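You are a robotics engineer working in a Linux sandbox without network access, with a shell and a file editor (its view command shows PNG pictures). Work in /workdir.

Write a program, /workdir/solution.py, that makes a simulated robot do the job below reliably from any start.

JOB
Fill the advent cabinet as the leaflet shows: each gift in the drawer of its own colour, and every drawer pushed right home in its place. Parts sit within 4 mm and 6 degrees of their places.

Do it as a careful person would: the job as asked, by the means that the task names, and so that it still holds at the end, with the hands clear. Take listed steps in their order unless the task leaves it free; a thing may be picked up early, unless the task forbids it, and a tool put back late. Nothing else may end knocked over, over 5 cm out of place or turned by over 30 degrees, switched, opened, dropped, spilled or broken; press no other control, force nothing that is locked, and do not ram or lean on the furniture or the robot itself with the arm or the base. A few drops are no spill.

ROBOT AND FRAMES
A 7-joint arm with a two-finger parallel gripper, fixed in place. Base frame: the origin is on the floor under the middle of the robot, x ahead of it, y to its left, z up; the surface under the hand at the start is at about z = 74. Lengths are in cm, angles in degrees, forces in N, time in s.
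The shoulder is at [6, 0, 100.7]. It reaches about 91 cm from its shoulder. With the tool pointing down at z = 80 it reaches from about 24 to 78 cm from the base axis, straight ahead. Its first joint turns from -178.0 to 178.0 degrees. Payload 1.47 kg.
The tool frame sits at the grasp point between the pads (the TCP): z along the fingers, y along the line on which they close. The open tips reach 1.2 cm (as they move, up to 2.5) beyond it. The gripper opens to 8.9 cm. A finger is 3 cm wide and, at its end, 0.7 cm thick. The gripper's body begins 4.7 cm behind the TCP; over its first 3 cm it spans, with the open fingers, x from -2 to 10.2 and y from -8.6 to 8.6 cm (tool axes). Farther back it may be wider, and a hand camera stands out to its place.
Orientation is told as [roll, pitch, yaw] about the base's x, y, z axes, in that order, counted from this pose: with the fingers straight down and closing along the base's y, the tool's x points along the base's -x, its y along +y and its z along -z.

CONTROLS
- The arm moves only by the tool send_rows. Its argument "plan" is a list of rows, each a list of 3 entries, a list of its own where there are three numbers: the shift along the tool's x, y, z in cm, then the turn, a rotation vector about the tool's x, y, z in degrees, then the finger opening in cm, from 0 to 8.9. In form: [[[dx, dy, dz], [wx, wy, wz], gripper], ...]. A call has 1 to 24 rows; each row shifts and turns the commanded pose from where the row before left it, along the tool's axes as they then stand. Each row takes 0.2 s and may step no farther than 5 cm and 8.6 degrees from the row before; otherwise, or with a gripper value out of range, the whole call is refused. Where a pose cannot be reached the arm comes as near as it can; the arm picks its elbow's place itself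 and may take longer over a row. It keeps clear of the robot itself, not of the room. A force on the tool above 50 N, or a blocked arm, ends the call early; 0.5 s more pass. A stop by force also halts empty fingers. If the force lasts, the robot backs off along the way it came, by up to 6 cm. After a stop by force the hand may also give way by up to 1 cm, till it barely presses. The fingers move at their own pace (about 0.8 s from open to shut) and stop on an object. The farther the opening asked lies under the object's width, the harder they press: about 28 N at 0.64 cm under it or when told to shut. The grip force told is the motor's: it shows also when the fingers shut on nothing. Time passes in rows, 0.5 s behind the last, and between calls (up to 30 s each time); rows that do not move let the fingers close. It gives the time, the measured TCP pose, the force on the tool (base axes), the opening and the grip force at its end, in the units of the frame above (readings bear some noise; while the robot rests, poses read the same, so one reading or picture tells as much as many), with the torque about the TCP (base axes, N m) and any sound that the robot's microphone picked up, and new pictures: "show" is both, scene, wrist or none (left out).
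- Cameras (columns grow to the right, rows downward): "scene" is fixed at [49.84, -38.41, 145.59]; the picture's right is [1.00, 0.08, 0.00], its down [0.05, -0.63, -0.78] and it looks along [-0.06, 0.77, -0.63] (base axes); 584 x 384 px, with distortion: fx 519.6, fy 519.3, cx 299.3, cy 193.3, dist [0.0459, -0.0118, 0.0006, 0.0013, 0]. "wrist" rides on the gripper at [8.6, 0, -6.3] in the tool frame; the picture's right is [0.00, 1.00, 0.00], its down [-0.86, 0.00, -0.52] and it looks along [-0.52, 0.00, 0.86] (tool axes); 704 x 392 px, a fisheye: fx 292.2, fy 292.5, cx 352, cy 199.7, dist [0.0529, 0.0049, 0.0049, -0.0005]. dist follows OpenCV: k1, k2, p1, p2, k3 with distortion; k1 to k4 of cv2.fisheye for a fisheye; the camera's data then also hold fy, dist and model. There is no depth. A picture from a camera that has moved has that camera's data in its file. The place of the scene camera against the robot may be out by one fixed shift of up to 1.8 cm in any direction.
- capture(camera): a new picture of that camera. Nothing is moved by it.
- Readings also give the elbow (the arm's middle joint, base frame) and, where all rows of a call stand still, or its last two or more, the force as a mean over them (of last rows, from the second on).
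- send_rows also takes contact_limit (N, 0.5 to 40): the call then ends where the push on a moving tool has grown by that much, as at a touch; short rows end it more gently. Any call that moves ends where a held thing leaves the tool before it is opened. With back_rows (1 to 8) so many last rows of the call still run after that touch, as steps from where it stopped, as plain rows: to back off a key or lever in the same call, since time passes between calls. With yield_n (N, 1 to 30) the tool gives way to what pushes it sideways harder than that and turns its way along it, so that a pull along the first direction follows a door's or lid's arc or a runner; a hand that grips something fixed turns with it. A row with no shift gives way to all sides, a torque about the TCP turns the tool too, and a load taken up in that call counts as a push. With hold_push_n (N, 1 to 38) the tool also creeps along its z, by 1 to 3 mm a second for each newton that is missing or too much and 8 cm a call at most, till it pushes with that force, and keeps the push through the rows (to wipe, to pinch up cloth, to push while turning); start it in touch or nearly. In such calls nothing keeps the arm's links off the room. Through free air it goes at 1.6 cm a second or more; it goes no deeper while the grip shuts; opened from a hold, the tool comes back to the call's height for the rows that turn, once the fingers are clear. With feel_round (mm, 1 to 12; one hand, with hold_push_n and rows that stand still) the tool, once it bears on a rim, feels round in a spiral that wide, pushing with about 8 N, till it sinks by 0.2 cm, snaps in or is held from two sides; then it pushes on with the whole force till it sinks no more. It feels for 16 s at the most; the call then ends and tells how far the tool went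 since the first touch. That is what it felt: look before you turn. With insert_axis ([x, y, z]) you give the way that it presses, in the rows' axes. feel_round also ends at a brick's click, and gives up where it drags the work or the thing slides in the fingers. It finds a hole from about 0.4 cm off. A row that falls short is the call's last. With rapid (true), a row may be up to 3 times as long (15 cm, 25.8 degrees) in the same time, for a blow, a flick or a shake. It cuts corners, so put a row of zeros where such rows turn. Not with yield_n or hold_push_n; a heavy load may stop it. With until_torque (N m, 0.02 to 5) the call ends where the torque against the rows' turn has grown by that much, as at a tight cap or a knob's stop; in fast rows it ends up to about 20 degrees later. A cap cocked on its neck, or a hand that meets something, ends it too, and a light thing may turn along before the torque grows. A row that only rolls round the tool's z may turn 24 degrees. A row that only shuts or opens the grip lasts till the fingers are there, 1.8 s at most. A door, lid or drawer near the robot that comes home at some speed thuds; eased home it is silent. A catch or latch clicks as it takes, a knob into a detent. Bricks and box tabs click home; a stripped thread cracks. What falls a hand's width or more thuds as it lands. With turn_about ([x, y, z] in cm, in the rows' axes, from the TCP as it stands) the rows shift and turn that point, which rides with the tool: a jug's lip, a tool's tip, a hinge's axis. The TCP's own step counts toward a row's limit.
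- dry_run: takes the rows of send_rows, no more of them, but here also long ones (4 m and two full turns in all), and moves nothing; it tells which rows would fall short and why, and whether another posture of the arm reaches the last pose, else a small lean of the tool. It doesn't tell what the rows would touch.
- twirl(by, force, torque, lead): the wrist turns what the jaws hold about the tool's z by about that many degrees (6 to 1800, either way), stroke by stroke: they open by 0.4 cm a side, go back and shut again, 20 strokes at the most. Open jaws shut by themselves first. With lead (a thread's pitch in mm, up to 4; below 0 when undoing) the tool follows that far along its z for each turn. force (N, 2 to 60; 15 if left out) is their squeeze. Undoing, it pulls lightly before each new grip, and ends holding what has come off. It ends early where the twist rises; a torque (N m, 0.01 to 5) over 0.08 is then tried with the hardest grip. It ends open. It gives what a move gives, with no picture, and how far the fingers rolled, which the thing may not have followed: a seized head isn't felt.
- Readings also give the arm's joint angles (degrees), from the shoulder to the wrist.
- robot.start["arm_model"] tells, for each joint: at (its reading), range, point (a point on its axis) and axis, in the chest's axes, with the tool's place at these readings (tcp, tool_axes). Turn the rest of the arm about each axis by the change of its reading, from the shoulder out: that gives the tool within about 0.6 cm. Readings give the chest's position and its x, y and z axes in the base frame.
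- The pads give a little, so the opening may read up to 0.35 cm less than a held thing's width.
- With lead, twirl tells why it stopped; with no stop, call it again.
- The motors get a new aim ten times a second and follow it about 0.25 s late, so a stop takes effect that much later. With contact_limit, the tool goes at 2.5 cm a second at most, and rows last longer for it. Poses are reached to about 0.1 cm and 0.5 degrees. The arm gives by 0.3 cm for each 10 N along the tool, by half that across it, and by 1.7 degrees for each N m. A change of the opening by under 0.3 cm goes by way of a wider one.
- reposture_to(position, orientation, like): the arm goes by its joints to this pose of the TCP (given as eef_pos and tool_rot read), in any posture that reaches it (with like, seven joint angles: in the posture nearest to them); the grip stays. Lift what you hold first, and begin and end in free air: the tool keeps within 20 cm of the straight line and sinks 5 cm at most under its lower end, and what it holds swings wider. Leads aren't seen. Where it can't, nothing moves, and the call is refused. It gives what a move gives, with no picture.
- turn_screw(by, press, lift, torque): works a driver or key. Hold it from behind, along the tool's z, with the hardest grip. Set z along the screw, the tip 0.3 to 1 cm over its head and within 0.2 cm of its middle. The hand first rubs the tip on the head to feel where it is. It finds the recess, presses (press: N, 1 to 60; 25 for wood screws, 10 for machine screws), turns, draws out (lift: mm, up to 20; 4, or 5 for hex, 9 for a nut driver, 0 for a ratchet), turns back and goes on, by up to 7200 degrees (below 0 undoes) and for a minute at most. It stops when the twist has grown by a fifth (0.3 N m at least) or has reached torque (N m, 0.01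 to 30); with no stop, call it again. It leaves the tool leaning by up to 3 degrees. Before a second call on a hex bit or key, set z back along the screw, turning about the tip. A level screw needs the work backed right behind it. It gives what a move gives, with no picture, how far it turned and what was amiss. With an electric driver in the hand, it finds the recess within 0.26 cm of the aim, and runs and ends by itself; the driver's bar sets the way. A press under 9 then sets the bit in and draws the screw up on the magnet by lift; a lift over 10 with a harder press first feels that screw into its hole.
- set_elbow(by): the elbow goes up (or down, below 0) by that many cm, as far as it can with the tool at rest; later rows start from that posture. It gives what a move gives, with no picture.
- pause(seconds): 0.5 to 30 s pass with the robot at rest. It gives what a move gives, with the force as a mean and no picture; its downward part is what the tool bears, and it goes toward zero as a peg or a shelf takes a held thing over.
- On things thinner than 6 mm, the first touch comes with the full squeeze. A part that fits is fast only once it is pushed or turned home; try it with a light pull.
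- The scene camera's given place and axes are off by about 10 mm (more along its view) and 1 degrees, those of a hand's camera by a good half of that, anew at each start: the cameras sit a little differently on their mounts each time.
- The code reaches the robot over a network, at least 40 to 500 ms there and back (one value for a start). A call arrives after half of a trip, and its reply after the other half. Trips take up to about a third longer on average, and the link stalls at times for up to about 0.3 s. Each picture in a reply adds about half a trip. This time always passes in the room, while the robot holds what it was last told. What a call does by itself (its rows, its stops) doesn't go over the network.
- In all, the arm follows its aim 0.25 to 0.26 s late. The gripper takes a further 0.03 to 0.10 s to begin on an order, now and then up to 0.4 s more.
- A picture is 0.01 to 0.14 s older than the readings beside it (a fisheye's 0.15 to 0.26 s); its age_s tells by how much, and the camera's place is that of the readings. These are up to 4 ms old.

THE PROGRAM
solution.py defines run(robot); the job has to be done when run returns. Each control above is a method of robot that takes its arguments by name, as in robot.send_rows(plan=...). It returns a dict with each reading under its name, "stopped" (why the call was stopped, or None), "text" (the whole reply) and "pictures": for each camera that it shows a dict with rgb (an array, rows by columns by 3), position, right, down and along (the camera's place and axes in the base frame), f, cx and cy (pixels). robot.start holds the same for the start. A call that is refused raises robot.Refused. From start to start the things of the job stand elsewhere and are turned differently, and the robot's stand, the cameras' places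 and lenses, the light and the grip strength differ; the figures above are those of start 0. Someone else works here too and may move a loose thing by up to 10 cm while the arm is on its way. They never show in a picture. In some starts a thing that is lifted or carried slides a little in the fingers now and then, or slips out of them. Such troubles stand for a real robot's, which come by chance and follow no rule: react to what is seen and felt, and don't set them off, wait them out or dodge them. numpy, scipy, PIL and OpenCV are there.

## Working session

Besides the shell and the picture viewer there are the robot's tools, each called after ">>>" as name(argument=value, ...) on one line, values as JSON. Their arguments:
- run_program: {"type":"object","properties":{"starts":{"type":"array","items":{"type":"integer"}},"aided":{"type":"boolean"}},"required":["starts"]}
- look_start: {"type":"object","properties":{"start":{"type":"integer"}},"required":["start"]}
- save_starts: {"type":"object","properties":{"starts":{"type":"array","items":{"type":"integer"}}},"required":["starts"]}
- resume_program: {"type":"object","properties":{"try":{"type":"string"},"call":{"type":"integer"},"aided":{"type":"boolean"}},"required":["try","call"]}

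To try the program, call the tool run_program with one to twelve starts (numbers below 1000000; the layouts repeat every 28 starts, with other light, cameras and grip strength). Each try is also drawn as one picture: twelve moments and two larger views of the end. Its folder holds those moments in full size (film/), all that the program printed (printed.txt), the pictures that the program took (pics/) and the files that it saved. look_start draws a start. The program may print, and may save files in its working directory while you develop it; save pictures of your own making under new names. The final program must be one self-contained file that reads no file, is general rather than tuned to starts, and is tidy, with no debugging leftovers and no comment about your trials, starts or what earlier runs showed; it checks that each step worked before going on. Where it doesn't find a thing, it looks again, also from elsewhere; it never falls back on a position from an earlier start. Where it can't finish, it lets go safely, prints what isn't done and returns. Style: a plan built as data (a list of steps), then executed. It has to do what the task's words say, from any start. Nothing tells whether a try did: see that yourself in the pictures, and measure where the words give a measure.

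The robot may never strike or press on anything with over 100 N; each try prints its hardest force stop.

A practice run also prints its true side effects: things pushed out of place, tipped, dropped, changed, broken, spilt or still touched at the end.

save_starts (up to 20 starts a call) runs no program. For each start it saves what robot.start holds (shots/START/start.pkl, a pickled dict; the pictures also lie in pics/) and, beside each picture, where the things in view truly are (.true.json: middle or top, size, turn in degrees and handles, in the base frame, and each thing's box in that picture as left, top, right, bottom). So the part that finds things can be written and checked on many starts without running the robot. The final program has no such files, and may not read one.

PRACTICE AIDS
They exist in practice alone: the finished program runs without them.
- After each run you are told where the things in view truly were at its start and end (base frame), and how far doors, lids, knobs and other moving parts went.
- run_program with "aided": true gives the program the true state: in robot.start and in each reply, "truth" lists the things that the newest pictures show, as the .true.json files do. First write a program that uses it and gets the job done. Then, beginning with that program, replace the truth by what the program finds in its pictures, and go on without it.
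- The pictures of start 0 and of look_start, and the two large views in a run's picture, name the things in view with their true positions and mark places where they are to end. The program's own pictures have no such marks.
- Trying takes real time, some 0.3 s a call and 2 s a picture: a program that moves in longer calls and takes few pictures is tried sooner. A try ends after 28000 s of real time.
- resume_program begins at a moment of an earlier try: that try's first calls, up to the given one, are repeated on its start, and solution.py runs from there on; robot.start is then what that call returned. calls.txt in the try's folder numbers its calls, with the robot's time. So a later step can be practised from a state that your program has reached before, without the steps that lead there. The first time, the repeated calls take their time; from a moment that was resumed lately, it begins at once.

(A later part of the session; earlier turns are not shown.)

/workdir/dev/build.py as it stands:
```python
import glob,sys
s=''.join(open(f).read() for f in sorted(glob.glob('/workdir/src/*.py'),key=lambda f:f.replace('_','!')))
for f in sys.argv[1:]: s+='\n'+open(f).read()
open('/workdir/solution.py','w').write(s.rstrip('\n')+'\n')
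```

```bash
cd /workdir; python dev/build.py; python dev/unused.py; wc -l src/*; cat src/g_planner.py
```

```text
def run
2384
   178 src/a_geometry.py
    30 src/b2_hand.py
   166 src/b_kit.py
   315 src/c_vision.py
   251 src/d_search.py
   193 src/e_arm.py
   154 src/f_world.py
   384 src/g_planner.py
   712 src/h_job.py
  2383 total
# ---------------------------------------------------------------- planning grips and ways

HOVER = 7.0            # the hand looks at a thing from this far over its grip
LIFT = 1.8             # a thing is lifted this far, and higher only where its way needs it
FRONT_PITCH = 30.0     # the hand's lean while it works at the cabinet's front
LOOK_GAP = 3.5         # a held drawer waits this far before its cell while the camera takes aim
SLIDE_IN = 3.6         # how far a drawer is slid into its cell before it is let go
GIFT_BITE = 0.7        # how much of a gift the fingertips cover to put it in
TIPS_IN_DRAWER = 0.6   # fingers that hold a gift fit this far into a drawer
POURING_TILTS = (60, 75, 90, 100, 107, 113)
GIFT_BACK = 0.1        # a gift is put this far behind the middle, since it lags as its drawer is pushed home

# The space that parts are kept out of where the cabinet is to stand.
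CABINET_ROOM = Shape([box(both(15), (-2, 16), (0, 12))], 2.0)

Grip = namedtuple("Grip", "pose width opening")
Move = namedtuple("Move", "grip target")
Pouring = namedtuple("Pouring", "way landing room crowd")

# Grips on a loose part: the hand's pitch, and how far the fingertips' middle is off the part's along z and x.
BITES = [(0, 0.3, 0), (15, 0.3, 0.4), (-15, 0.3, -0.4), (30, 0.3, 0.8), (0, -0.25, 0), (-30, 0.3, -0.8),
         (45, 0.3, 1.1), (15, -0.36, 0.9), (30, -0.5, 1.0), (45, 0, 0.5), (-30, -0.12, 0.1), (60, -0.35, 0.25)]


def above(T, height=None):
    """The pose over a grip from which the hand looks and comes down; the gable's grip is high already."""
    height = height or (HOVER if T[2, 3] < BOARD_Z + 12 else HOVER - 2)
    back = Z - T[:3, 2]
    return shifted(T, back * height / back[2])


def grips_at(tips, R, width):
    """A grip with the middle of the fingertips at a place, for a roomy and for a narrow approach."""
    T = pose(tips - R[:, 2] * tip_reach(width), R)
    return [Grip(T, width, round(width + room, 1)) for room in (1.7, 0.9)]


def width_along(shape, axis):
    return np.ptp(shape.body_corners @ axis)


def loose_grips(part):
    """Grips on a part however it lies, in its own frame."""
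    up = part.pose[2, :3]
    axes = [X, Y, Z]
    if part.shape in (REEL, POT):
        first = heading(up) + 90
        axes = [turn(Z, first + a) @ X for a in range(0, 180, 30)] + [Z]
    grips = []
    for y in [sign * axis for axis in axes for sign in (1, -1) if abs(axis @ up) < 0.55]:
        z = unit(y * (y @ up) - up)
        for pitch, deep, aside in BITES:
            R = np.array([np.cross(y, z), y, z]).T @ turn(Y, pitch)
            over_knob = part.shape is DRAWER and y[1] != 0
            tips = Z * 0.4 if over_knob else R @ (aside, 0, deep)
            grips += grips_at(tips, R, width_along(part.shape, y))
    return grips


def release_pose(part, spot, grip):
    """Where a part is let go to end on a spot: tilted by up to 15 degrees, if that spares the hand a steep lean."""
    T = spot @ grip.pose
    pitch = heading((-T[2, 2], T[2, 0]))
    R = turn(T[:3, 1], np.clip(np.clip(pitch, -30, 45) - pitch, -15, 15)) @ spot[:3, :3]
    return standing(part.shape, spot[:3, 3], R, BOARD_Z)


def grips_for(part, up):
    """Those grips on a loose part with which it can be set down with this axis up."""
    def will_do(grip):
        x, y, z = up @ grip.pose[:3, :3]
        if z > 0 or abs(y) > 0.55 or not -0.73 < x < 0.88:
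            return False
        T = release_pose(part, pose(R=align(up, Z)), grip) @ grip.pose
        return apply(T, hand_shape(round(grip.width, 1)).corners)[:, 2].min() > BOARD_Z + 0.15

    return list(filter(will_do, loose_grips(part)))


def top_grips(gift):
    """Grips on the very top of an upright gift, across that side which goes along the drawer."""
    step = {PARCEL: 180, CUBE: 90}.get(gift.shape, 30)
    tips = Z * (gift.shape.high[2] - GIFT_BITE)
    return [g for a in range(0, 360, step) for g in grips_at(tips, hand(a), width_along(gift.shape, hand(a)[:, 1]))]


def front_grips():
    """Grips on the front of a drawer's sides, which leave the rest free to go into a cell."""
    R = hand(90, FRONT_PITCH)
    w, d, h = DRAWER_SIZE
    corner = R[:, 0] * FINGER_HALF_WIDTH
    return grips_at(np.array([0, d / 2 - SLIDE_IN - 0.25 - corner[1], 0.4 - h / 2 + corner[2]]), R, w)


def pouring_grips():
    """Grips on a drawer from low in front, from which the hand can swing over and tip it out backward."""
    return grips_at(np.array([0, -1.2, 0]), hand(90, 60), DRAWER_SIZE[0])


def gable_grips():
    tips = np.array([0, BODY_DEPTH - GABLE_THICKNESS / 2, GABLE_TOP - 3.6])
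    return [Grip(pose(tips - hand(a, p)[:, 2] * tip_reach(0.4), hand(a, p)), GABLE_THICKNESS, 3.0)
            for p in (0, 15, 30, 45) for a in (0, 180)]


def drop_poses():
    """The hand's poses, in a drawer's frame, at which it lets a gift go."""
    return [pose(Z * (DRAWER_SIZE[2] / 2 - TIPS_IN_DRAWER + tip_reach(2.5)), hand(a)) for a in (0, 180)]


def touch_grips(gift):
    """Shut fingers on the top of a gift that stands in the middle of a drawer, in the drawer's frame."""
    top = seat(gift)[2, 3] + gift.shape.high[2]
    return [Grip(pose(Z * (top + tip_reach(0)), hand(a)), 0, 0) for a in range(0, 360, 90)]


def push_pose(short):
    """The hand's pose, in the frame of a drawer that is home, with the fingers so far short of its front."""
    R = hand(90, FRONT_PITCH)
    return pose(np.array([0, -DRAWER_SIZE[1] / 2 - short, 0.2]) - R @ (FINGER_HALF_WIDTH, 0, tip_reach(2.1)), R)


def before_cell(distance):
    """A drawer's pose, in the frame of its home, with its back so far before the cabinet's front.

    It clears the cell's rim and then comes down to the floor: rubbing the ceiling would drag the cabinet along.
    """
    return pose((0, -DRAWER_SIZE[1] - HOME_DEPTH - distance, 0.12 if distance > -1 else 0))


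def anywhere(*_):
    return True


class Planner:
    """Finds grips, spots and ways that the arm can reach without touching anything."""

    def __init__(self, kinematics, world):
        self.kinematics, self.world = kinematics, world
        self.failures = []

    def obstacles(self, but=()):
        return [t for t in self.world.known()
                if t not in but and t.holder not in but and t.holder is not self.world.arm and not t.is_packed]

    def touched(self, bodies, obstacles, margin):
        """The obstacles that one of the bodies comes too near to."""
        return [t for t in obstacles
                if any(is_near(body, t, 2 * margin + 0.2 if t.shape is LEAFLET else margin) for body in bodies)]

    def hand_at(self, T, opening):
        return Thing("hand", hand_shape(round(opening, 1)), T=T)

    def is_clear(self, T, opening, obstacles, margin=0.3):
        body = self.hand_at(T, opening)
        floors = [t for t in (self.world.table, self.world.board) if t.pose is not None]
        return not self.touched([body], floors, 0.15) and not any(self.touched([body], [t], margin) for t in obstacles)

    def can_descend(self, T, grip, obstacles):
        """Whether the hand can come down to a pose from above, and close or open there."""
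        if T[2, 2] > 0 or abs(self.kinematics.parameters(T)[5]) > 170 or self.kinematics.stretch(above(T)) > FULL_STRETCH:
            return False
        way = [T] + line(T, above(T), 2.4)
        margin = 0.15 + (grip.opening - grip.width) / 5
        if not (self.is_clear(T, grip.width, [], margin)
                and all(self.is_clear(P, grip.opening, obstacles, margin) for P in way)
                and self.is_clear(way[-1], grip.opening, obstacles, 1.0)):
            return False
        postures = self.kinematics.track([way[-1], T])
        return postures is not None and all(joints[5] > 6 and abs(joints[6]) < 165 for joints in postures)

    def strain(self, T):
        """How awkward a pose is for the arm."""
        radius, _, _, roll, pitch, spin = self.kinematics.parameters(T)
        bearing = self.kinematics.polar(apply(T, (0, 0, -WRIST_LENGTH)))[1]
        return (np.hypot(roll, pitch) / 12 + (spin / 110) ** 4 + (max(0, abs(radius - 53) - 8) / 7) ** 2
                + max(0, bearing - 92) / 4)

    def failures_at(self, T):
        """How often things have gone wrong with the hand bound for about this pose."""
        return sum(np.allclose(T[:3, 3], F[:3, 3], atol=1) and apart(T, F)[1] < 20 for F in self.failures)

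    def usable_grips(self, thing, grips, obstacles=None):
        """Those of the grips with which the hand can take a thing, the best first; none that has failed twice."""
        obstacles = self.obstacles([thing]) if obstacles is None else obstacles
        now = self.kinematics.parameters(self.world.arm.pose)[5]

        def cost(grip):
            T = thing.pose @ grip.pose
            return (self.strain(T) + abs(self.kinematics.parameters(T)[5] - now) / 150 + 3 * self.failures_at(T)
                    + 3 * (grip.opening - grip.width < 1.2) + 2 * (grip.width > 5) + abs(T[2, 1]) * 3
                    + apply(T, Z * tip_reach(grip.width))[2])

        return (g for g in sorted(grips, key=cost) for T in [thing.pose @ g.pose]
                if self.failures_at(T) < 2 and self.can_descend(T, g, obstacles))

    def has_grip(self, thing, grips, obstacles=None):
        return next(self.usable_grips(thing, grips, obstacles), None) is not None

    def is_flat(self, part):
        """Whether a part stands level, well on the board or well beside it."""
        margins = board_margin(self.world.board, apply(part.pose, part.shape.body_corners))
        return part.tilt < 1 and (margins.min() > -0.45 * part.shape.radius or margins.max() < -0.4)

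    def is_ready(self, part, obstacles):
        """Whether a gift can be picked, or a drawer be filled and picked, right where it stands."""
        if not self.is_flat(part):
            return False
        if part.shape is not DRAWER:
            return self.has_grip(part, top_grips(part), obstacles)
        drops = [Grip(T, 2.7, 3.7) for T in drop_poses()]
        return (self.has_grip(part, front_grips()[:1], obstacles) and self.has_grip(part, drops, obstacles)
                and not self.touched([part], obstacles, 1.0))

    def spots(self, part, up, obstacles):
        """Free poses on the board for a part with one of its axes up, the handiest first."""
        board, shape = self.world.board, part.shape
        half = np.array(BOARD_SIZE[:2]) / 2 - shape.radius - 0.5
        places = apply(board.pose, [(x, y, 0) for x in np.linspace(*both(half[0]), 23)
                                    for y in np.linspace(*both(half[1]), 10)])
        room = np.min([t.shape.hull.distance(apply(inverse(t.pose), places + Z * 2)) - 3 * (t.shape.radius > 10)
                       for t in obstacles], axis=0) - shape.high[1]
        radius, bearing = np.transpose([self.kinematics.polar(p) for p in places])
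        cost = (np.linalg.norm(places - part.place, axis=1) / 15 + (np.maximum(0, np.abs(radius - 53) - 4) / 5) ** 2
                + np.maximum(0, 5 - room) * 0.7 + np.maximum(0, bearing - 80) / 8)
        for failure in self.failures:
            cost += 1.5 * (np.linalg.norm((places - failure[:3, 3])[:, :2], axis=1) < 5)
        for i in [i for i in np.argsort(cost) if room[i] > 1.2][:120]:
            facing = self.kinematics.polar(places[i])[1] - 90
            for yaw in (0, 40, -40, 80, -80, 120, -120, 180):
                yield standing(shape, places[i], turn(Z, facing + yaw) @ align(up, Z), BOARD_Z)

    def move_to_spot(self, part, up, accept, keep_clear=(), held_by=None):
        """A grip and a free spot, with this axis of the part up, that accept(part there, obstacles) agrees to."""
        obstacles = self.obstacles([part])
        grips = [held_by] if held_by else list(itertools.islice(self.usable_grips(part, grips_for(part, up)), 6))
        for spot in self.spots(part, up, obstacles + list(keep_clear)) if grips else ():
            there = part.at(spot)
            if not self.touched([there], obstacles + list(keep_clear), 1.2):
                moves = (Move(grip, release_pose(part, spot, grip)) for grip in grips)
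                move = next((m for m in moves if self.can_descend(m.target @ m.grip.pose, m.grip, obstacles)), None)
                if move and accept(there, obstacles):
                    return move
        return None

    def relocation(self, part, keep_clear=()):
        """A move that makes a part ready, or brings it nearer to that. A toppled one is turned a quarter at a time."""
        axis = upward_axis(part)
        sides = [turn(Z, a) @ Y for a in range(0, 360, 30 if part.shape in (REEL, POT) else 90)]

        def can_be_turned(*ups):
            return lambda there, obstacles: any(self.has_grip(there, grips_for(there, up), obstacles) for up in ups)

        if axis[2] > 0:
            aims = [(Z, self.is_ready), (Z, anywhere)]
        elif axis[2] < 0:
            aims = [(side, can_be_turned(Z)) for side in sides] + [(axis, can_be_turned(*sides))]
        else:
            aims = [(Z, self.is_ready), (Z, anywhere), (axis, can_be_turned(Z))]
        aims.append((part.pose[2, :3], anywhere))
        return next(filter(None, (self.move_to_spot(part, *aim, keep_clear) for aim in aims)), None)

    def pouring(self, drawer, grip):
        """How to tip a drawer out just over the board with the fewest parts in the way; None if there is no spot."""
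        fixed = [t for t in self.obstacles() if t.shape in (CABINET, LEAFLET)]
        taking = [drawer, self.hand_at(drawer.pose @ grip.pose, grip.opening)]
        others, options = [t for t in self.world.loose() if t is not drawer], []
        for spot in self.spots(drawer, Z, fixed):
            landing = drawer.at(spot @ pose(Y * 3))
            if board_margin(self.world.board, landing.place) > 3 and not self.touched([landing], taking + fixed, 0.5):
                way = [standing(DRAWER, spot[:3, 3], spot[:3, :3] @ turn(X, -tilt), BOARD_Z + 0.3) @ grip.pose
                       for tilt in POURING_TILTS]
                room = [drawer.at(spot), landing, *(self.hand_at(T, grip.width) for T in way[::len(way) - 1])]
                crowd = self.touched(room, others, 0.7)
                options.append(Pouring([above(way[0], 3), *way], landing.place, room + taking, crowd))
        return next((o for o in sorted(options, key=lambda o: len(o.crowd))
                     if self.kinematics.track(o.way) and all(self.is_clear(T, grip.width, fixed) for T in o.way)), None)

    def in_the_way(self, part, stuck):
        """The fewest things, none of them stuck, that must go for the hand to take a part; and the hand's room."""
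        movable = [part, *(t for t in self.world.loose() if t not in stuck)]
        for standing_by in (self.obstacles(movable), self.obstacles([*movable, self.world.cabinet])):
            options = []
            for grip in itertools.islice(self.usable_grips(part, loose_grips(part), standing_by), 20):
                T = part.pose @ grip.pose
                hands = [self.hand_at(P, grip.opening) for P in (T, shifted(T, Z * 3.5), above(T))]
                things = self.touched(hands, self.obstacles([part, *stuck]), 1.0)
                options.append((list(dict.fromkeys(t.holder or t for t in things)), hands))
            options = [(things, hands) for things, hands in options if things]
            if options:
                return min(options, key=lambda o: len(o[0]))
        return [], []

    def lane(self, cabinet, home):
        """The hand's poses as it brings a drawer down before a cell, slides it in and pushes it home."""
        grip = front_grips()[0].pose
        way = [cabinet @ home @ before_cell(d) @ grip for d in (LOOK_GAP, 0.5, -SLIDE_IN)]
        return [shifted(way[0], Z * 4), *way, cabinet @ home @ push_pose(0)]

    def is_workable(self, T):
        """Whether a cabinet at this pose stands flat on the board with all of its cells in easy reach."""
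        plinth = apply(T, CABINET.solids[0].corners)
        lanes = [self.lane(T, cell(column, row)) for column in (0, 3) for row in (0, 1)]
        leaflet = [t for t in self.obstacles() if t.shape is LEAFLET]
        return (board_margin(self.world.board, plinth).min() > -0.5 and angle_between(T[:3, 2], Z) < 1.5
                and abs(self.kinematics.parameters(lanes[0][1])[5] + self.kinematics.parameters(lanes[3][1])[5]) < 110
                and all(self.kinematics.track(way) and self.is_clear(way[-1], 6, leaflet) for way in lanes))

    def shut_in(self, thing, T):
        """The loose parts that the cabinet or one of its drawers would keep the hand from, at this pose."""
        there, loose = thing.at(T), [t for t in self.world.loose() if t is not thing]
        fixed = self.obstacles([thing, *loose])
        return [part for part in self.touched([there], loose, 2 * thing.shape.radius)
                if not self.has_grip(part, loose_grips(part), [there, *fixed])
                and self.has_grip(part, loose_grips(part), fixed)]

    def cabinet_move(self, stuck=(), held_by=None):
        """A move that makes the cabinet workable, and the few parts that must go first; none of them is stuck."""
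        cabinet, board = self.world.cabinet, self.world.board.pose
        if board[:2, 1] @ (board[:2, 3] - self.kinematics.shoulder[:2]) < 0:
            board = board @ pose(R=turn(Z, 180))
        fixed = [t for t in self.obstacles([cabinet]) if t.shape is LEAFLET]
        grips = [held_by] if held_by else list(self.usable_grips(cabinet, gable_grips(), fixed))
        options = []
        for x, y in itertools.product(range(-18, 19, 3), (6.5, 4, 1.5)):
            there = cabinet.at(board @ pose((x, y, BOARD_SIZE[2])))
            crowd = self.touched([there], self.world.loose(), 2.0)
            if not self.touched([there], fixed, 1.5) and not set(crowd) & set(stuck):
                options.append((len(crowd) + abs(x) / 9 + (6.5 - y) / 4, there, crowd))
        for _, there, crowd in sorted(options, key=lambda o: o[0]):
            grip = next((g for g in grips if self.can_descend(there.pose @ g.pose, g, fixed)), None)
            if grip and self.is_workable(there.pose):
                crowd += [part for part in self.shut_in(cabinet, there.pose) if part not in crowd]
                if not set(crowd) & set(stuck):
                    return Move(grip, there.pose), crowd
        return None, []

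    def detours(self, start):
        """Places before the cabinet's corners, by which a part can be carried round it instead of high over it."""
        cabinet = self.world.cabinet.pose
        for room in (8, 13) if cabinet is not None else ():
            corners = [c for c in apply(cabinet, [(x, -room, 0) for x in both(PLINTH[0] / 2 + 5)])
                       if board_margin(self.world.board, c) > 5]
            corners.sort(key=lambda corner: np.linalg.norm(corner - start[:3, 3]))
            yield from (corners[:1], corners[1:], corners) if len(corners) == 2 else ()

    def route(self, goal, opening, load=None):
        """A free way to a pose that is low and short, as legs: straight up, across, and up or down. Else None."""
        start, obstacles = self.world.arm.pose, self.obstacles([load] if load else [])
        level = load is not None and load.shape in (DRAWER, CABINET)
        lowest = start[2, 3] if load else max(start[2, 3], goal[2, 3])
        options = itertools.product(lowest + np.r_[0:8:1.5, 9:max(10, 112 - lowest):3],
                                    [[], *(self.detours(start) if load and load.colour else ())])

        def cost(option):
            height, via = option
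            return height + lengths_along([p[:2] for p in (start[:, 3], *via, goal[:, 3])])[-1] / 5

        for height, via in sorted(options, key=cost):
            A, B = (self.kinematics.raised(T, height) for T in (start, goal))
            legs = [line(start, A), self.kinematics.arc(A, B, level, via), line(B, goal)]
            way = [T for leg in legs for T in leg if gap(T, start) > 0.8] or [goal]
            if all(self.is_passable(T, opening, load, obstacles, start, goal) for T in way):
                postures = self.kinematics.track(way)
                if postures and all(self.forearm_is_clear(q) for q in postures[::2]):
                    return legs
        return None

    def is_passable(self, T, opening, load, obstacles, start, goal):
        """Whether the hand and its load have room at a pose of a way; less will do near its ends."""
        aside = min(np.linalg.norm((T - E)[:2, 3]) + apart(T, E)[1] / 5 for E in (start, goal))
        return self.has_room(T, opening, load, obstacles, min(1.2, 0.1 + 0.4 * aside))

    def has_room(self, T, opening, load, obstacles, margin):
        if load and self.touched([load.at(T @ load.offset)], [*obstacles, self.world.board], margin):
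            return False
        return self.is_clear(T, opening, obstacles, margin)

    def forearm_is_clear(self, joints):
        points = np.linspace(*self.kinematics.forward(joints)[1][[3, 5]], 8)
        return all(t.shape.hull.distance(apply(inverse(t.pose), points)).min() > 6.5
                   for t in self.obstacles() if t.shape in (CABINET, LEAFLET))
```

```bash
cd /workdir; cat src/h_job.py
```

```text
# ---------------------------------------------------------------- handling things

# Where the hand looks over the table from: radius, bearing, height, pitch and spin.
LOOKOUTS = [(43, 50, 103, 38, 0), (47, 88, 103, 31, 0), (67, 80, 106, 22, 0), (70, 54, 106, 20, 0),
            (68, 26, 106, 24, 0), (46, 10, 103, 35, 0), (46, 55, 103, 25, -100)]
FURTHER_LOOKOUTS = [(42, -25, 103, 25, 0), (66, -5, 106, 25, 0), (40, 30, 104, 0, 0), (40, 75, 104, 0, 0),
                    (64, 100, 106, 25, 0), (50, 100, 103, 25, 0)]

# Sideways and upward shifts tried, one after the other, where a drawer meets the rim of its cell.
NUDGES = [(0, 0), (0, 0.12), (0, -0.12), (0.15, 0), (-0.15, 0), (0, 0.25), (0, -0.22)]


class Setback(Exception):
    """Something didn't go as planned; the hand is free to move, and the step can be tried again."""


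class Handler:
    """Looks for things, picks them up and puts them down."""

    def __init__(self, robot):
        self.arm, self.kinematics = Arm(robot), Kinematics(robot.start)
        self.world = World(self.arm)
        self.planner = Planner(self.kinematics, self.world)
        self.load = self.grip = self.aim = None
        self.given_up = set()

    # ---- moving

    def move(self, poses, pace=4.0, swing=8.4, **options):
        """Follow the poses. Gives False if something stopped the arm; a lost load is a setback."""
        world = self.world
        contents = [gift for gift in world.gifts.values() if self.load and gift.holder is self.load]
        if contents:
            pace, swing = min(pace, 1.6), min(swing, 2.6)
        arrived = self.arm.follow(poses, pace, swing, **options)
        has_left = "left the tool" in (self.arm.reading["stopped"] or "")
        if self.load and (has_left or self.arm.opening < 0.5 * self.grip.width):
            lost, self.load = self.load, None
            for thing in (*contents, lost):
                thing.lose()
            # A gift that may have ended in its drawer is looked for there before the whole table is searched.
            self.given_up.update(contents, [lost] if lost in world.gifts.values() and self.is_over_drawer(lost) else [])
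            self.arm.set_grip(self.grip.opening)
            raise Setback(f"the {lost.name} slipped out of the fingers")
        return arrived

    def is_over_drawer(self, gift):
        drawer = self.world.drawers[gift.colour]
        return drawer.pose is not None and np.linalg.norm(drawer.place - gift.lost_at[-1]) < 15

    def check_weight(self):
        """Let the cabinet go where it has slid down in the fingers and stands again."""
        cabinet = self.world.cabinet
        if self.load is cabinet:
            self.arm.rest(4)
            if -self.arm.reading["wrist_force"][2] < CABINET_WEIGHT / 2:
                self.let_go(self.grip.opening)
                self.move([above(self.arm.pose)], 2)
                cabinet.lose()
                raise Setback("the cabinet has slid down in the fingers")

    def check_load(self, view, limit):
        slid, turned = self.world.follow_load(self.load, view)
        if slid > limit or turned > 10:
            raise Setback(f"the {self.load.name} has slid in the fingers")

    def way_to(self, goal, opening):
        """A free way to a pose. Fingers that have far to go close before it, or open after it."""
        widths = (self.grip.width,) if self.load else (opening, self.arm.opening)
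        return self.planner.route(goal, min(max(widths), min(widths) + 1), self.load)

    def travel(self, goal, opening=None):
        """Go to a pose, and see to the arm's posture before and after; empty fingers take the opening."""
        arm = self.arm
        arm.lift_elbow()
        if not self.load and self.twist(arm.pose) > 70 and gap(arm.pose, goal) > 10:
            self.straighten()
        self.take_way(goal, opening)
        if not self.load:
            self.straighten()
            if apart(arm.pose, goal)[0] > 1:
                self.take_way(goal, opening)

    def take_way(self, goal, opening):
        """Follow a free way to a pose, or go back along it where the arm is stopped."""
        arm, legs = self.arm, self.way_to(goal, opening)
        if legs is None:
            raise Setback("there is no free way")
        if not self.load and opening < arm.opening - 1:
            arm.set_grip(opening)
        elif not self.load and opening < arm.opening + 1:
            arm.grip = opening
        # A leg's last pose comes twice, so that the corner isn't cut.
        starts = [arm.pose] + [leg[-1] for leg in legs]
        way = [T for start, leg in zip(starts, legs) if max(apart(start, leg[-1])) > 0.3 for T in (*leg, leg[-1])]
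        arrived = self.move(way[:-1], **({"contact_limit": 4} if self.load is self.world.cabinet else {}))
        self.check_weight()
        if not arrived:
            reached = np.argmin([gap(T, arm.pose) for T in way])
            self.move([starts[0], *way[:reached]][::-1])
            if self.load is not self.world.cabinet:
                self.straighten()
            raise Setback("the arm was stopped on its way")
        if not self.load and arm.grip != opening:
            arm.set_grip(opening)

    def twist(self, T):
        """How far elbow and wrist are from their plain posture for a pose."""
        plain, joints = self.kinematics.posture(T), self.arm.joints
        return abs(joints[2]) if plain is None else np.abs(plain - joints)[[2, 4]].max()

    def can_pass(self, poses, margin):
        obstacles = self.planner.obstacles([self.load] if self.load else [])
        return all(self.planner.has_room(T, self.arm.opening, self.load, obstacles, margin) for T in poses)

    def swing_to(self, T):
        """Take the plain posture for a pose by the joints. Gives False if there is no room for that."""
        plain = self.kinematics.posture(T)
        if plain is None or plain[5] < 15:
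            return False
        swing = [self.kinematics.forward(joints)[0] for joints in np.linspace(self.arm.joints, plain, 9)[1:-1]]
        return self.can_pass(swing, 1.5) and self.arm.reposture(T, plain)

    def straighten(self):
        """Bring elbow and wrist back to their plain posture where they have wandered off.

        If need be the hand goes up for that; and outward, where the robot's own body keeps it from rising.
        """
        here = self.arm.pose
        if self.twist(here) < 30 or self.swing_to(here) or self.twist(here) < 70:
            return
        radius, bearing, z, *lean = self.kinematics.parameters(here)
        for least_radius, aside, height in ((0, 0, 102), (50, -8, 104), (56, -16, 110)):
            T = self.kinematics.from_parameters(max(radius, least_radius), bearing + aside, max(z, height), *lean)
            if self.can_pass(line(self.arm.pose, T), 0.5):
                self.move([T])
            if self.swing_to(T):
                return

    def feel_down(self, T, limit=4.0):
        """Come down to a pose, the last of it slowly. Gives how far over it something stopped the hand."""
        self.move(line(self.arm.pose, above(T, 0.8), 0.5) + line(above(T, 0.8), T, 0.17), contact_limit=limit)
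        return self.arm.pose[2, 3] - T[2, 3]

    # ---- looking

    def look(self):
        """Take a picture and bring the world up to date with it; a part that has gone from sight is a setback."""
        view = self.world.picture()
        missing = self.world.missing()
        self.world.review(view)
        for thing in self.world.missing():
            if thing not in missing:
                raise Setback(f"the {thing.name} is no longer where it was")
            if thing.colour:
                self.world.find(thing, [view])
        return view

    def lookout(self, radius, bearing, z, pitch, spin):
        return pose(self.kinematics.cartesian(radius, bearing, z), hand(bearing + spin, pitch))

    def views_from(self, lookouts):
        """Pictures from those of the lookouts that the hand can get to."""
        for goal in itertools.starmap(self.lookout, lookouts):
            if self.way_to(goal, WIDE_OPEN):
                self.travel(goal, WIDE_OPEN)
                yield self.world.picture()

    def travel_to_one_of(self, goals, opening):
        self.travel(next((goal for goal in goals if self.way_to(goal, opening)), goals[0]), opening)

    def lookouts_over(self, place):
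        radius, bearing = self.kinematics.polar(place)
        return [(np.clip(radius - 6, 42, 66), bearing, 99, 25, 0), (np.clip(radius, 44, 68), bearing - 12, 102, 10, 40)]

    def survey(self):
        """Look over the whole table, learn the camera's place and find all things."""
        world, first = self.world, self.lookout(*LOOKOUTS[0])
        if not self.way_to(first, WIDE_OPEN) or abs(self.arm.joints[6]) > 150:
            self.arm.reposture(first, self.kinematics.posture(first))
        views = list(self.views_from(LOOKOUTS))
        if not world.find(world.board, views):
            views += self.views_from(FURTHER_LOOKOUTS)
            if not world.find(world.board, views):
                raise Setback("the board isn't to be seen")
        world.calibrate([world.board], views, [10, 7, 4, 3])
        for thing in world.missing():
            world.find(thing, views)
        level = [d for d in world.drawers.values() if d.pose is not None and self.planner.is_flat(d)]
        world.calibrate([world.board, *level], views, [4, 3, 3])
        if world.cabinet.pose is not None:
            fit([world.cabinet], views, world.known(), [4, 3, 3])
        self.search()

    def search(self):
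        """Look for what is missing: first round the place where it was lost, then from all the lookouts."""
        world = self.world
        wanted = [t for t in world.missing() if t not in self.given_up]
        near = [at for t in wanted[:2] if t.lost_at for at in self.lookouts_over(t.lost_at[-1])[::-1]]
        views = []
        for view in self.views_from(near + LOOKOUTS + FURTHER_LOOKOUTS if wanted else []):
            views.append(view)
            world.review(view)
            for thing in world.missing():
                if thing.colour or len(views) > 1:
                    any(world.find(thing, some) for some in (views, [view])[:len(views)])
            if set(world.missing()) <= self.given_up:
                return
        self.given_up.update(world.missing())

    def locate(self, thing):
        """Make sure that a thing's place is known, by a new search if need be."""
        if thing.pose is None:
            self.given_up.discard(thing)
            del thing.lost_at[:-1]
            self.search()
        if thing.pose is None:
            raise Setback(f"the {thing.name} isn't to be seen")

    def look_again(self, part):
        """Correct a part's place from right above it."""
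        world, views = self.world, list(self.views_from(self.lookouts_over(part.place)))
        if views and not world.find(part, views) and overlap(part, views, world.besides(part)).seen > 0.8:
            part.lose()
            raise Setback(f"the {part.name} is no longer where it was")

    def inspect(self, thing):
        """Look closely at the thing under the hand; from two sides where one view may mislead."""
        views = [self.look()]
        if thing is self.world.cabinet:
            self.world.follow_cabinet(views[0])
        else:
            at_edge = abs(board_margin(self.world.board, thing.place)) < thing.shape.high[1] + 0.3
            if at_edge or thing.shape is PARCEL or thing.is_base_up or not is_level(thing):
                here = self.arm.pose
                asides = [shifted(here @ pose(by), Z * 2) for by in ((0, 6.5, 0), (0, -6.5, 0), (-5, 0, 0))]
                self.travel_to_one_of(asides + [here], self.arm.grip)
                views.append(self.look())
            if not self.world.find(thing, views):
                thing.lose()
        if thing.pose is None:
            raise Setback(f"the {thing.name} is no longer where it was")
        return views[0]

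    # ---- gripping

    def reach_for(self, thing, choose):
        """Bring the hand over a thing and look at it, till the move that choose() gives can start from there."""
        move = choose()
        for _ in range(4):
            if move is None:
                break
            self.aim = thing.pose @ move.grip.pose
            self.travel(above(self.aim), move.grip.opening)
            place = thing.place
            view = self.inspect(thing)
            move = choose()
            if move and np.linalg.norm(thing.place - place) < 1.5:
                return move, view
        raise Setback(f"the {thing.name} can't be gripped as it lies")

    def pick(self, thing, grip):
        T = self.aim = thing.pose @ grip.pose
        distance, angle = apart(self.arm.pose, above(T))
        if distance > 1 or angle > 6 or abs(grip.opening - self.arm.grip) > 0.05:
            self.travel(above(T), grip.opening)
        else:
            self.move([above(T)])
        if self.feel_down(T) > 0.45:
            self.move([above(T)], 2)
            raise Setback(f"the fingers met something on their way to the {thing.name}")
        self.arm.settle(T, 0.17)
        self.arm.set_grip(0)
        if not -0.35 < self.arm.opening - grip.width < 0.3 or self.arm.opening < 0.15:
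            self.arm.set_grip(max(grip.opening, self.arm.opening + 0.6))
            self.move([above(T)], 2)
            raise Setback(f"the fingers didn't close squarely on the {thing.name}")
        # The pads centre the thing and square it up; along them it stays where it was.
        offset = inverse(self.arm.pose) @ thing.pose
        square = inverse(grip.pose)
        offset[1, 3], offset[:3, :3] = square[1, 3], align(offset[:3, :3] @ grip.pose[:3, 1], Y) @ offset[:3, :3]
        thing.put(self.arm.pose @ offset, self.arm)
        self.load, self.grip, self.aim = thing, grip, None
        self.move([shifted(self.arm.pose, Z * LIFT)], 0.6)
        self.check_weight()

    def let_go(self, opening, holder=None):
        thing, T = self.load, self.load.pose
        self.arm.set_grip(opening)
        thing.put(T, holder)
        self.load = None

    def set_down(self, target, wary=True):
        """Carry the load to a pose on the board and leave it there; if wary, not where it touches down too early."""
        thing, heavy = self.load, self.load is self.world.cabinet
        T = self.aim = target @ inverse(thing.offset)
        self.travel(above(T, LIFT if heavy else LIFT + 2))
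        if self.feel_down(shifted(T, -0.1 * Z), 9.0 if heavy else 3.0) > 1.2 and wary and not heavy:
            self.move([above(T)], 1)
            raise Setback(f"the {thing.name} touched down too early")
        self.aim = None
        self.let_go(self.grip.opening)
        thing.put(standing(thing.shape, target[:3, 3], levelled(thing.at(target)), BOARD_Z))
        self.move([above(T)], 2)

    def carry(self, thing, choose):
        """Make the move that choose() gives."""
        move, _ = self.reach_for(thing, choose)
< truncated lines 309-392 >
...Z - self.load.bottom))], 0.4, contact_limit=8)
            self.let_go(self.arm.opening + 1)
            self.arm.follow([above(self.arm.pose)], 2)
        self.arm.follow([above(self.arm.pose, max(2, 98 - self.arm.pose[2, 3]))], 0.5, contact_limit=8)


# ---------------------------------------------------------------- the steps of the job

class Job(Handler):
    """Each step has an action, and a test of whether it is done."""

    def __init__(self, robot):
        super().__init__(robot)
        self.homes = {colour: cell(column, row) for colour, _, column, row in LEAFLET_STEPS}
        self.stand, self.centred, self.checked = None, set(), False

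    def is_surveyed(self):
        return self.world.board.pose is not None and self.world.cabinet.pose is not None

    def cabinet_stands(self):
        now = self.world.cabinet.pose
        return now is not None and self.stand is not None and max(apart(now, self.stand)) < 2

    def is_packed(self, colour):
        return self.world.gifts[colour].is_packed

    def is_centred(self, colour):
        return colour in self.centred

    def is_slid_in(self, colour):
        return self.world.drawers[colour].holder is self.world.cabinet

    def standing_out(self, colour):
        return self.homes[colour][1, 3] - self.world.drawers[colour].offset[1, 3]

    def is_home(self, colour):
        return self.is_slid_in(colour) and self.standing_out(colour) < 0.22

    def is_checked(self):
        return self.checked

    def grip_choice(self, part, grips):
        """Gives a function that picks the best usable one of the grips."""
        def choose():
            usable = self.planner.usable_grips(part, grips) if self.planner.is_flat(part) else ()
            return next((Move(grip, None) for grip in usable), None)

        return choose

    def stand_cabinet(self):
        """See to it that the cabinet stands where its cells can be reached, and shuts no part in."""
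        cabinet = self.world.cabinet
        self.locate(cabinet)
        stuck = self.planner.shut_in(cabinet, cabinet.pose)
        if stuck or not self.planner.is_workable(cabinet.pose):
            self.move_cabinet(stuck)
        if self.planner.is_workable(cabinet.pose):
            self.stand = cabinet.pose

    def look_into(self, colour):
        """Look straight down into a drawer for its gift. One that doesn't stand where it was put counts as dropped."""
        drawer, gift = self.world.drawers[colour], self.world.gifts[colour]
        self.make_ready(drawer)
        _, view = self.reach_for(drawer, self.grip_choice(drawer, front_grips()[:1]))
        if not self.world.follow_gift(colour, view) and gift.is_packed:
            gift.lose()
            self.given_up.add(gift)
            raise Setback(f"the {gift.name} doesn't stand in its drawer")

    def feel_into(self, drawer, gift):
        """Whether the shut fingertips meet something of a gift's size in a drawer."""
        self.make_ready(drawer)
        move, _ = self.reach_for(drawer, self.grip_choice(drawer, touch_grips(gift)))
        T = shifted(drawer.pose @ move.grip.pose, -0.6 * Z)
        self.travel(above(T, 3), 0)
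        is_empty = self.move([T], 0.17, contact_limit=2.5)
        self.move([above(T, 3), above(T)], 1.5)
        return not is_empty

    def tip_out(self, drawer):
        """Empty a drawer with its rim just over the board, and put it back. Gives the place where it was emptied."""
        planner, grips = self.planner, pouring_grips()

        def can_be_taken(there, obstacles):
            return planner.has_grip(there, grips, obstacles)

        if not can_be_taken(drawer, None):
            self.carry(drawer, lambda: planner.move_to_spot(drawer, Z, can_be_taken))
        pouring = planner.pouring(drawer, grips[0])
        if pouring is None:
            raise Setback(f"there is no spot to empty the {drawer.name}")
        for part in pouring.crowd:
            self.relocate(part, pouring.room)
        move, _ = self.reach_for(drawer, self.grip_choice(drawer, grips))
        start = drawer.pose
        self.pick(drawer, move.grip)
        self.travel(pouring.way[0])
        self.move(pouring.way, 0.6, 2.6, contact_limit=6)
        self.move([shifted(T, Z * 4) for T in pouring.way[:0:-1]], 0.6, 4)
        self.set_down(start)
        return pouring.landing

    def retrieve(self, gift):
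        """Find a dropped gift. If it isn't on the table, feel for it in the drawers nearby and tip it out."""
        def distance(drawer):
            nearest = min((np.linalg.norm(drawer.place - lost) for lost in gift.lost_at), default=0)
            return nearest - 8 * (drawer.colour == gift.colour)

        self.given_up.discard(gift)
        self.search()
        if gift.pose is None:
            empty = [d for d in self.world.loose() if d.shape is DRAWER and not self.is_packed(d.colour)]
            for drawer in sorted((d for d in empty if distance(d) < 25), key=distance):
                if self.feel_into(drawer, gift):
                    gift.lost_at.append(self.tip_out(drawer))
                    break

    def pack(self, colour):
        """Put a gift into the middle of its drawer. One that is missing may stand there already."""
        drawer, gift = self.world.drawers[colour], self.world.gifts[colour]
        self.centred.discard(colour)
        if gift.pose is None:
            self.look_into(colour)
            if gift.is_packed:
                return
            self.retrieve(gift)
        self.make_ready(drawer)
        self.make_ready(gift)
        move, _ = self.reach_for(gift, self.grip_choice(gift, top_grips(gift)))
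        self.pick(gift, move.grip)
        drops = [Grip(T, move.grip.width, move.grip.width + 0.9) for T in drop_poses()]
        drop, view = self.reach_for(drawer, self.grip_choice(drawer, drops))
        self.check_load(view, 0.33)
        T = drawer.pose @ pose(Y * GIFT_BACK) @ drop.grip.pose
        T = T @ pose((-0.7 * gift.offset[0, 3], -np.clip(gift.offset[1, 3], -0.18, 0.18), 0))
        self.move([above(T), shifted(T, Z * 3)], 2)
        self.arm.settle(shifted(T, Z * 3), 0.15)
        if self.feel_down(T, 3.0) > 0.4:
            self.move([above(T)], 2)
            raise Setback(f"the {gift.name} met the rim of its drawer")
        self.let_go(self.arm.opening + 0.5)
        gift.put(drawer.pose @ seat(gift), drawer)
        self.move([shifted(T, Z), above(T)], 1.5)

    def off_seat(self, colour):
        """How far and by what angle a packed gift is from where it should be."""
        offset = self.world.gifts[colour].offset
        return np.hypot(offset[0, 3], offset[1, 3] - GIFT_BACK), abs(heading(offset[:3, 0]))

    def centre(self, colour):
        """See where a gift has come to rest in its drawer, and draw it to the middle with the shut fingertips."""
        drawer, gift = self.world.drawers[colour], self.world.gifts[colour]
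        for _ in range(0 if self.is_slid_in(colour) else 4):
            self.look_into(colour)
            distance, angle = self.off_seat(colour)
            if distance < 0.19 and angle < 3.2:
                self.centred.add(colour)
                return
            grip = next(self.planner.usable_grips(drawer, touch_grips(gift)), None)
            if grip is None:
                self.relocate(drawer)
                continue
            x, y, yaw = *gift.offset[:2, 3], np.clip(heading(gift.offset[:3, 0]), -14, 14)
            start = pose((x / 2, (y - GIFT_BACK) / 2, 0), turn(Z, yaw / 2))
            end = seat(gift, y=GIFT_BACK) @ inverse(seat(gift, x, y, yaw)) @ start
            start, end = (drawer.pose @ T @ grip.pose for T in (start, end))
            self.travel(above(start, 3), 0)
            height = self.feel_down(shifted(start, -0.6 * Z), 2.5) - 0.6
            if abs(height) < 0.4:
                self.move([shifted(end, Z * height)], 0.12, swing=2, hold_push_n=3)
            self.move([above(self.arm.pose, 2), above(end)], 1.5)

    def slide_in(self, colour):
        """Take a filled drawer by its front and slide it well into its cell."""
        world, planner, drawer, home = self.world, self.planner, self.world.drawers[colour], self.homes[colour]
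        grip, self.checked = front_grips()[0], False
        lane = planner.lane(world.cabinet.pose, home)
        sweep = [planner.hand_at(T, 5.8) for T in lane] + [drawer.at(T @ inverse(grip.pose)) for T in lane[:4]]
        for part in planner.touched(sweep, [t for t in world.loose() if t is not drawer], 0.6):
            self.relocate(part, sweep)
        for part in planner.shut_in(drawer, world.cabinet.pose @ home):
            self.relocate(part, sweep)
        self.look_into(colour)
        self.pick(drawer, grip)
        self.check_load(self.look(), 0.7)
        self.travel(lane[1])
        for nudge in NUDGES:
            if self.try_cell(drawer, home @ pose((nudge[0], 0, nudge[1]))):
                break
        else:
            raise Setback(f"the {drawer.name} won't go into its cell")
        depth = (inverse(world.cabinet.pose @ home) @ drawer.pose)[1, 3]
        self.let_go(self.arm.opening + 0.8, world.cabinet)
        drawer.offset = home @ pose(Y * depth)
        self.move([world.cabinet.pose @ home @ push_pose(1 - depth)], 1.5)

    def try_cell(self, drawer, home):
        """Take aim and slide the held drawer in. Gives False, with the hand back, if it meets the cell's rim."""
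        world, start = self.world, self.arm.pose
        view = self.look()
        world.follow_cabinet(view)
        if world.cabinet.pose is None:
            raise Setback("the cabinet is no longer where it was")
        self.check_load(view, 0.7)
        if self.is_centred(drawer.colour) and world.follow_gift(drawer.colour, view):
            distance, angle = self.off_seat(drawer.colour)
            if distance > 0.29 or angle > 4.8:
                self.centred.discard(drawer.colour)
                raise Setback(f"the {drawer.colour} gift has slid in its drawer")

        def at(distance):
            return world.cabinet.pose @ home @ before_cell(distance) @ inverse(drawer.offset)

        def depth():
            return -(inverse(drawer.pose) @ world.cabinet.pose @ home @ before_cell(0))[1, 3]

        self.move([at(1.5), at(0.5)], 0.7)
        self.arm.settle(at(0.5), 0.1)
        self.move([at(-0.6)], 0.14, contact_limit=3)
        if depth() < 0.35:
            self.move([at(1), start], 1)
            return False
        for _ in range(4):
            way = [at(-d) for d in (1.5, SLIDE_IN) if d > depth()]
            if self.move(way, 0.25, contact_limit=3.5) or depth() > SLIDE_IN - 0.15:
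                break
        if depth() < SLIDE_IN - 0.6:
            self.move([at(1), start], 0.5)
            return False
        return True

    def push_home(self, colour):
        """Ease a drawer home with the fingertips on both sides of its knob, and see that it is."""
        world, drawer = self.world, self.world.drawers[colour]

        def at(short):
            return world.cabinet.pose @ self.homes[colour] @ push_pose(short)

        ready = at(self.standing_out(colour) + 1)
        if apart(self.arm.pose, ready)[0] > 1:
            self.travel(at(7), 2.1)
        self.arm.set_grip(2.1)
        self.move([ready], 1)
        self.arm.settle(ready, 0.17)
        self.move([at(0.6)], 0.35, contact_limit=5)
        self.move([at(-0.2)], 0.08, contact_limit=2.5)
        drawer.offset = self.homes[colour]
        self.move([at(2), at(7)], 2)
        self.see_drawers([colour])

    def see_drawers(self, colours):
        """See how far these drawers stand out of their cells."""
        world, view = self.world, self.look()
        world.follow_cabinet(view)
        if world.cabinet.pose is None:
            raise Setback("the cabinet is no longer where it was")
        for colour in colours:
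            if not world.follow_drawer(world.drawers[colour], self.homes[colour], view) and self.is_slid_in(colour):
                world.drawers[colour].lose()
                raise Setback(f"the {colour} drawer isn't in its cell")

    def check(self):
        """Look at the cabinet's front once more, half by half; also for drawers that have gone from sight."""
        loose = [part.colour for part in self.world.loose() if part.shape is DRAWER]
        for columns in ((0, 1), (2, 3)):
            middle = self.world.cabinet.pose @ cell(np.mean(columns), 1)
            self.travel_to_one_of([middle @ push_pose(short) for short in (9, 7, 5)], WIDE_OPEN)
            self.see_drawers([c for c, _, column, _ in LEAFLET_STEPS if column in columns and c not in loose])
        self.checked = True


# ---------------------------------------------------------------- the plan

Step = namedtuple("Step", "text action test arguments needs")
TRIES = (7, 12)   # how often a step is tried before the others go first, and in all


def make_plan():
    """The steps in the leaflet's order. A step can begin once the steps that it needs are done."""
    survey = Step("find the things", Job.survey, Job.is_surveyed, (), ())
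    cabinet = Step("stand the cabinet on the board", Job.stand_cabinet, Job.cabinet_stands, (), (survey,))
    plan = [survey, cabinet]
    for colour, _, _, _ in LEAFLET_STEPS:
        pack = Step(f"put the {colour} gift into its drawer", Job.pack, Job.is_packed, (colour,), (survey,))
        centre = Step(f"centre the {colour} gift", Job.centre, Job.is_centred, (colour,), (pack,))
        slide = Step(f"slide the {colour} drawer into its cell", Job.slide_in, Job.is_slid_in, (colour,), (cabinet, pack))
        push = Step(f"push the {colour} drawer home", Job.push_home, Job.is_home, (colour,), (cabinet, slide))
        plan += [pack, centre, slide, push]
    return plan + [Step("check the cabinet", Job.check, Job.is_checked, (), (cabinet,))]


def run(robot):
    job, plan, tries = Job(robot), make_plan(), Counter()

    def is_done(step):
        return step.test(job, *step.arguments)

    def open_steps():
        """Each time the first step that is open; one that a later mishap has undone comes up again."""
        for allowed in TRIES:
            job.planner.failures.clear()
            while due := [s for s in plan if tries[s] < allowed and all(map(is_done, s.needs)) and not is_done(s)]:
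                yield due[0]

    upset = False
    for step in open_steps():
        tries[step] += 1
        try:
            if upset:
                job.regroup()
                upset = False
            if not is_done(step):
                print(step.text)
                step.action(job, *step.arguments)
        except Exception as trouble:
            # A setback, a refused call or anything unforeseen: the hand is freed and the table looked over again.
            print(f"  {trouble}")
            upset = True
    job.withdraw()
    undone = [step.text for step in plan if not is_done(step)]
    print("Not done: " + "; ".join(undone) if undone else "The cabinet is filled.")
```

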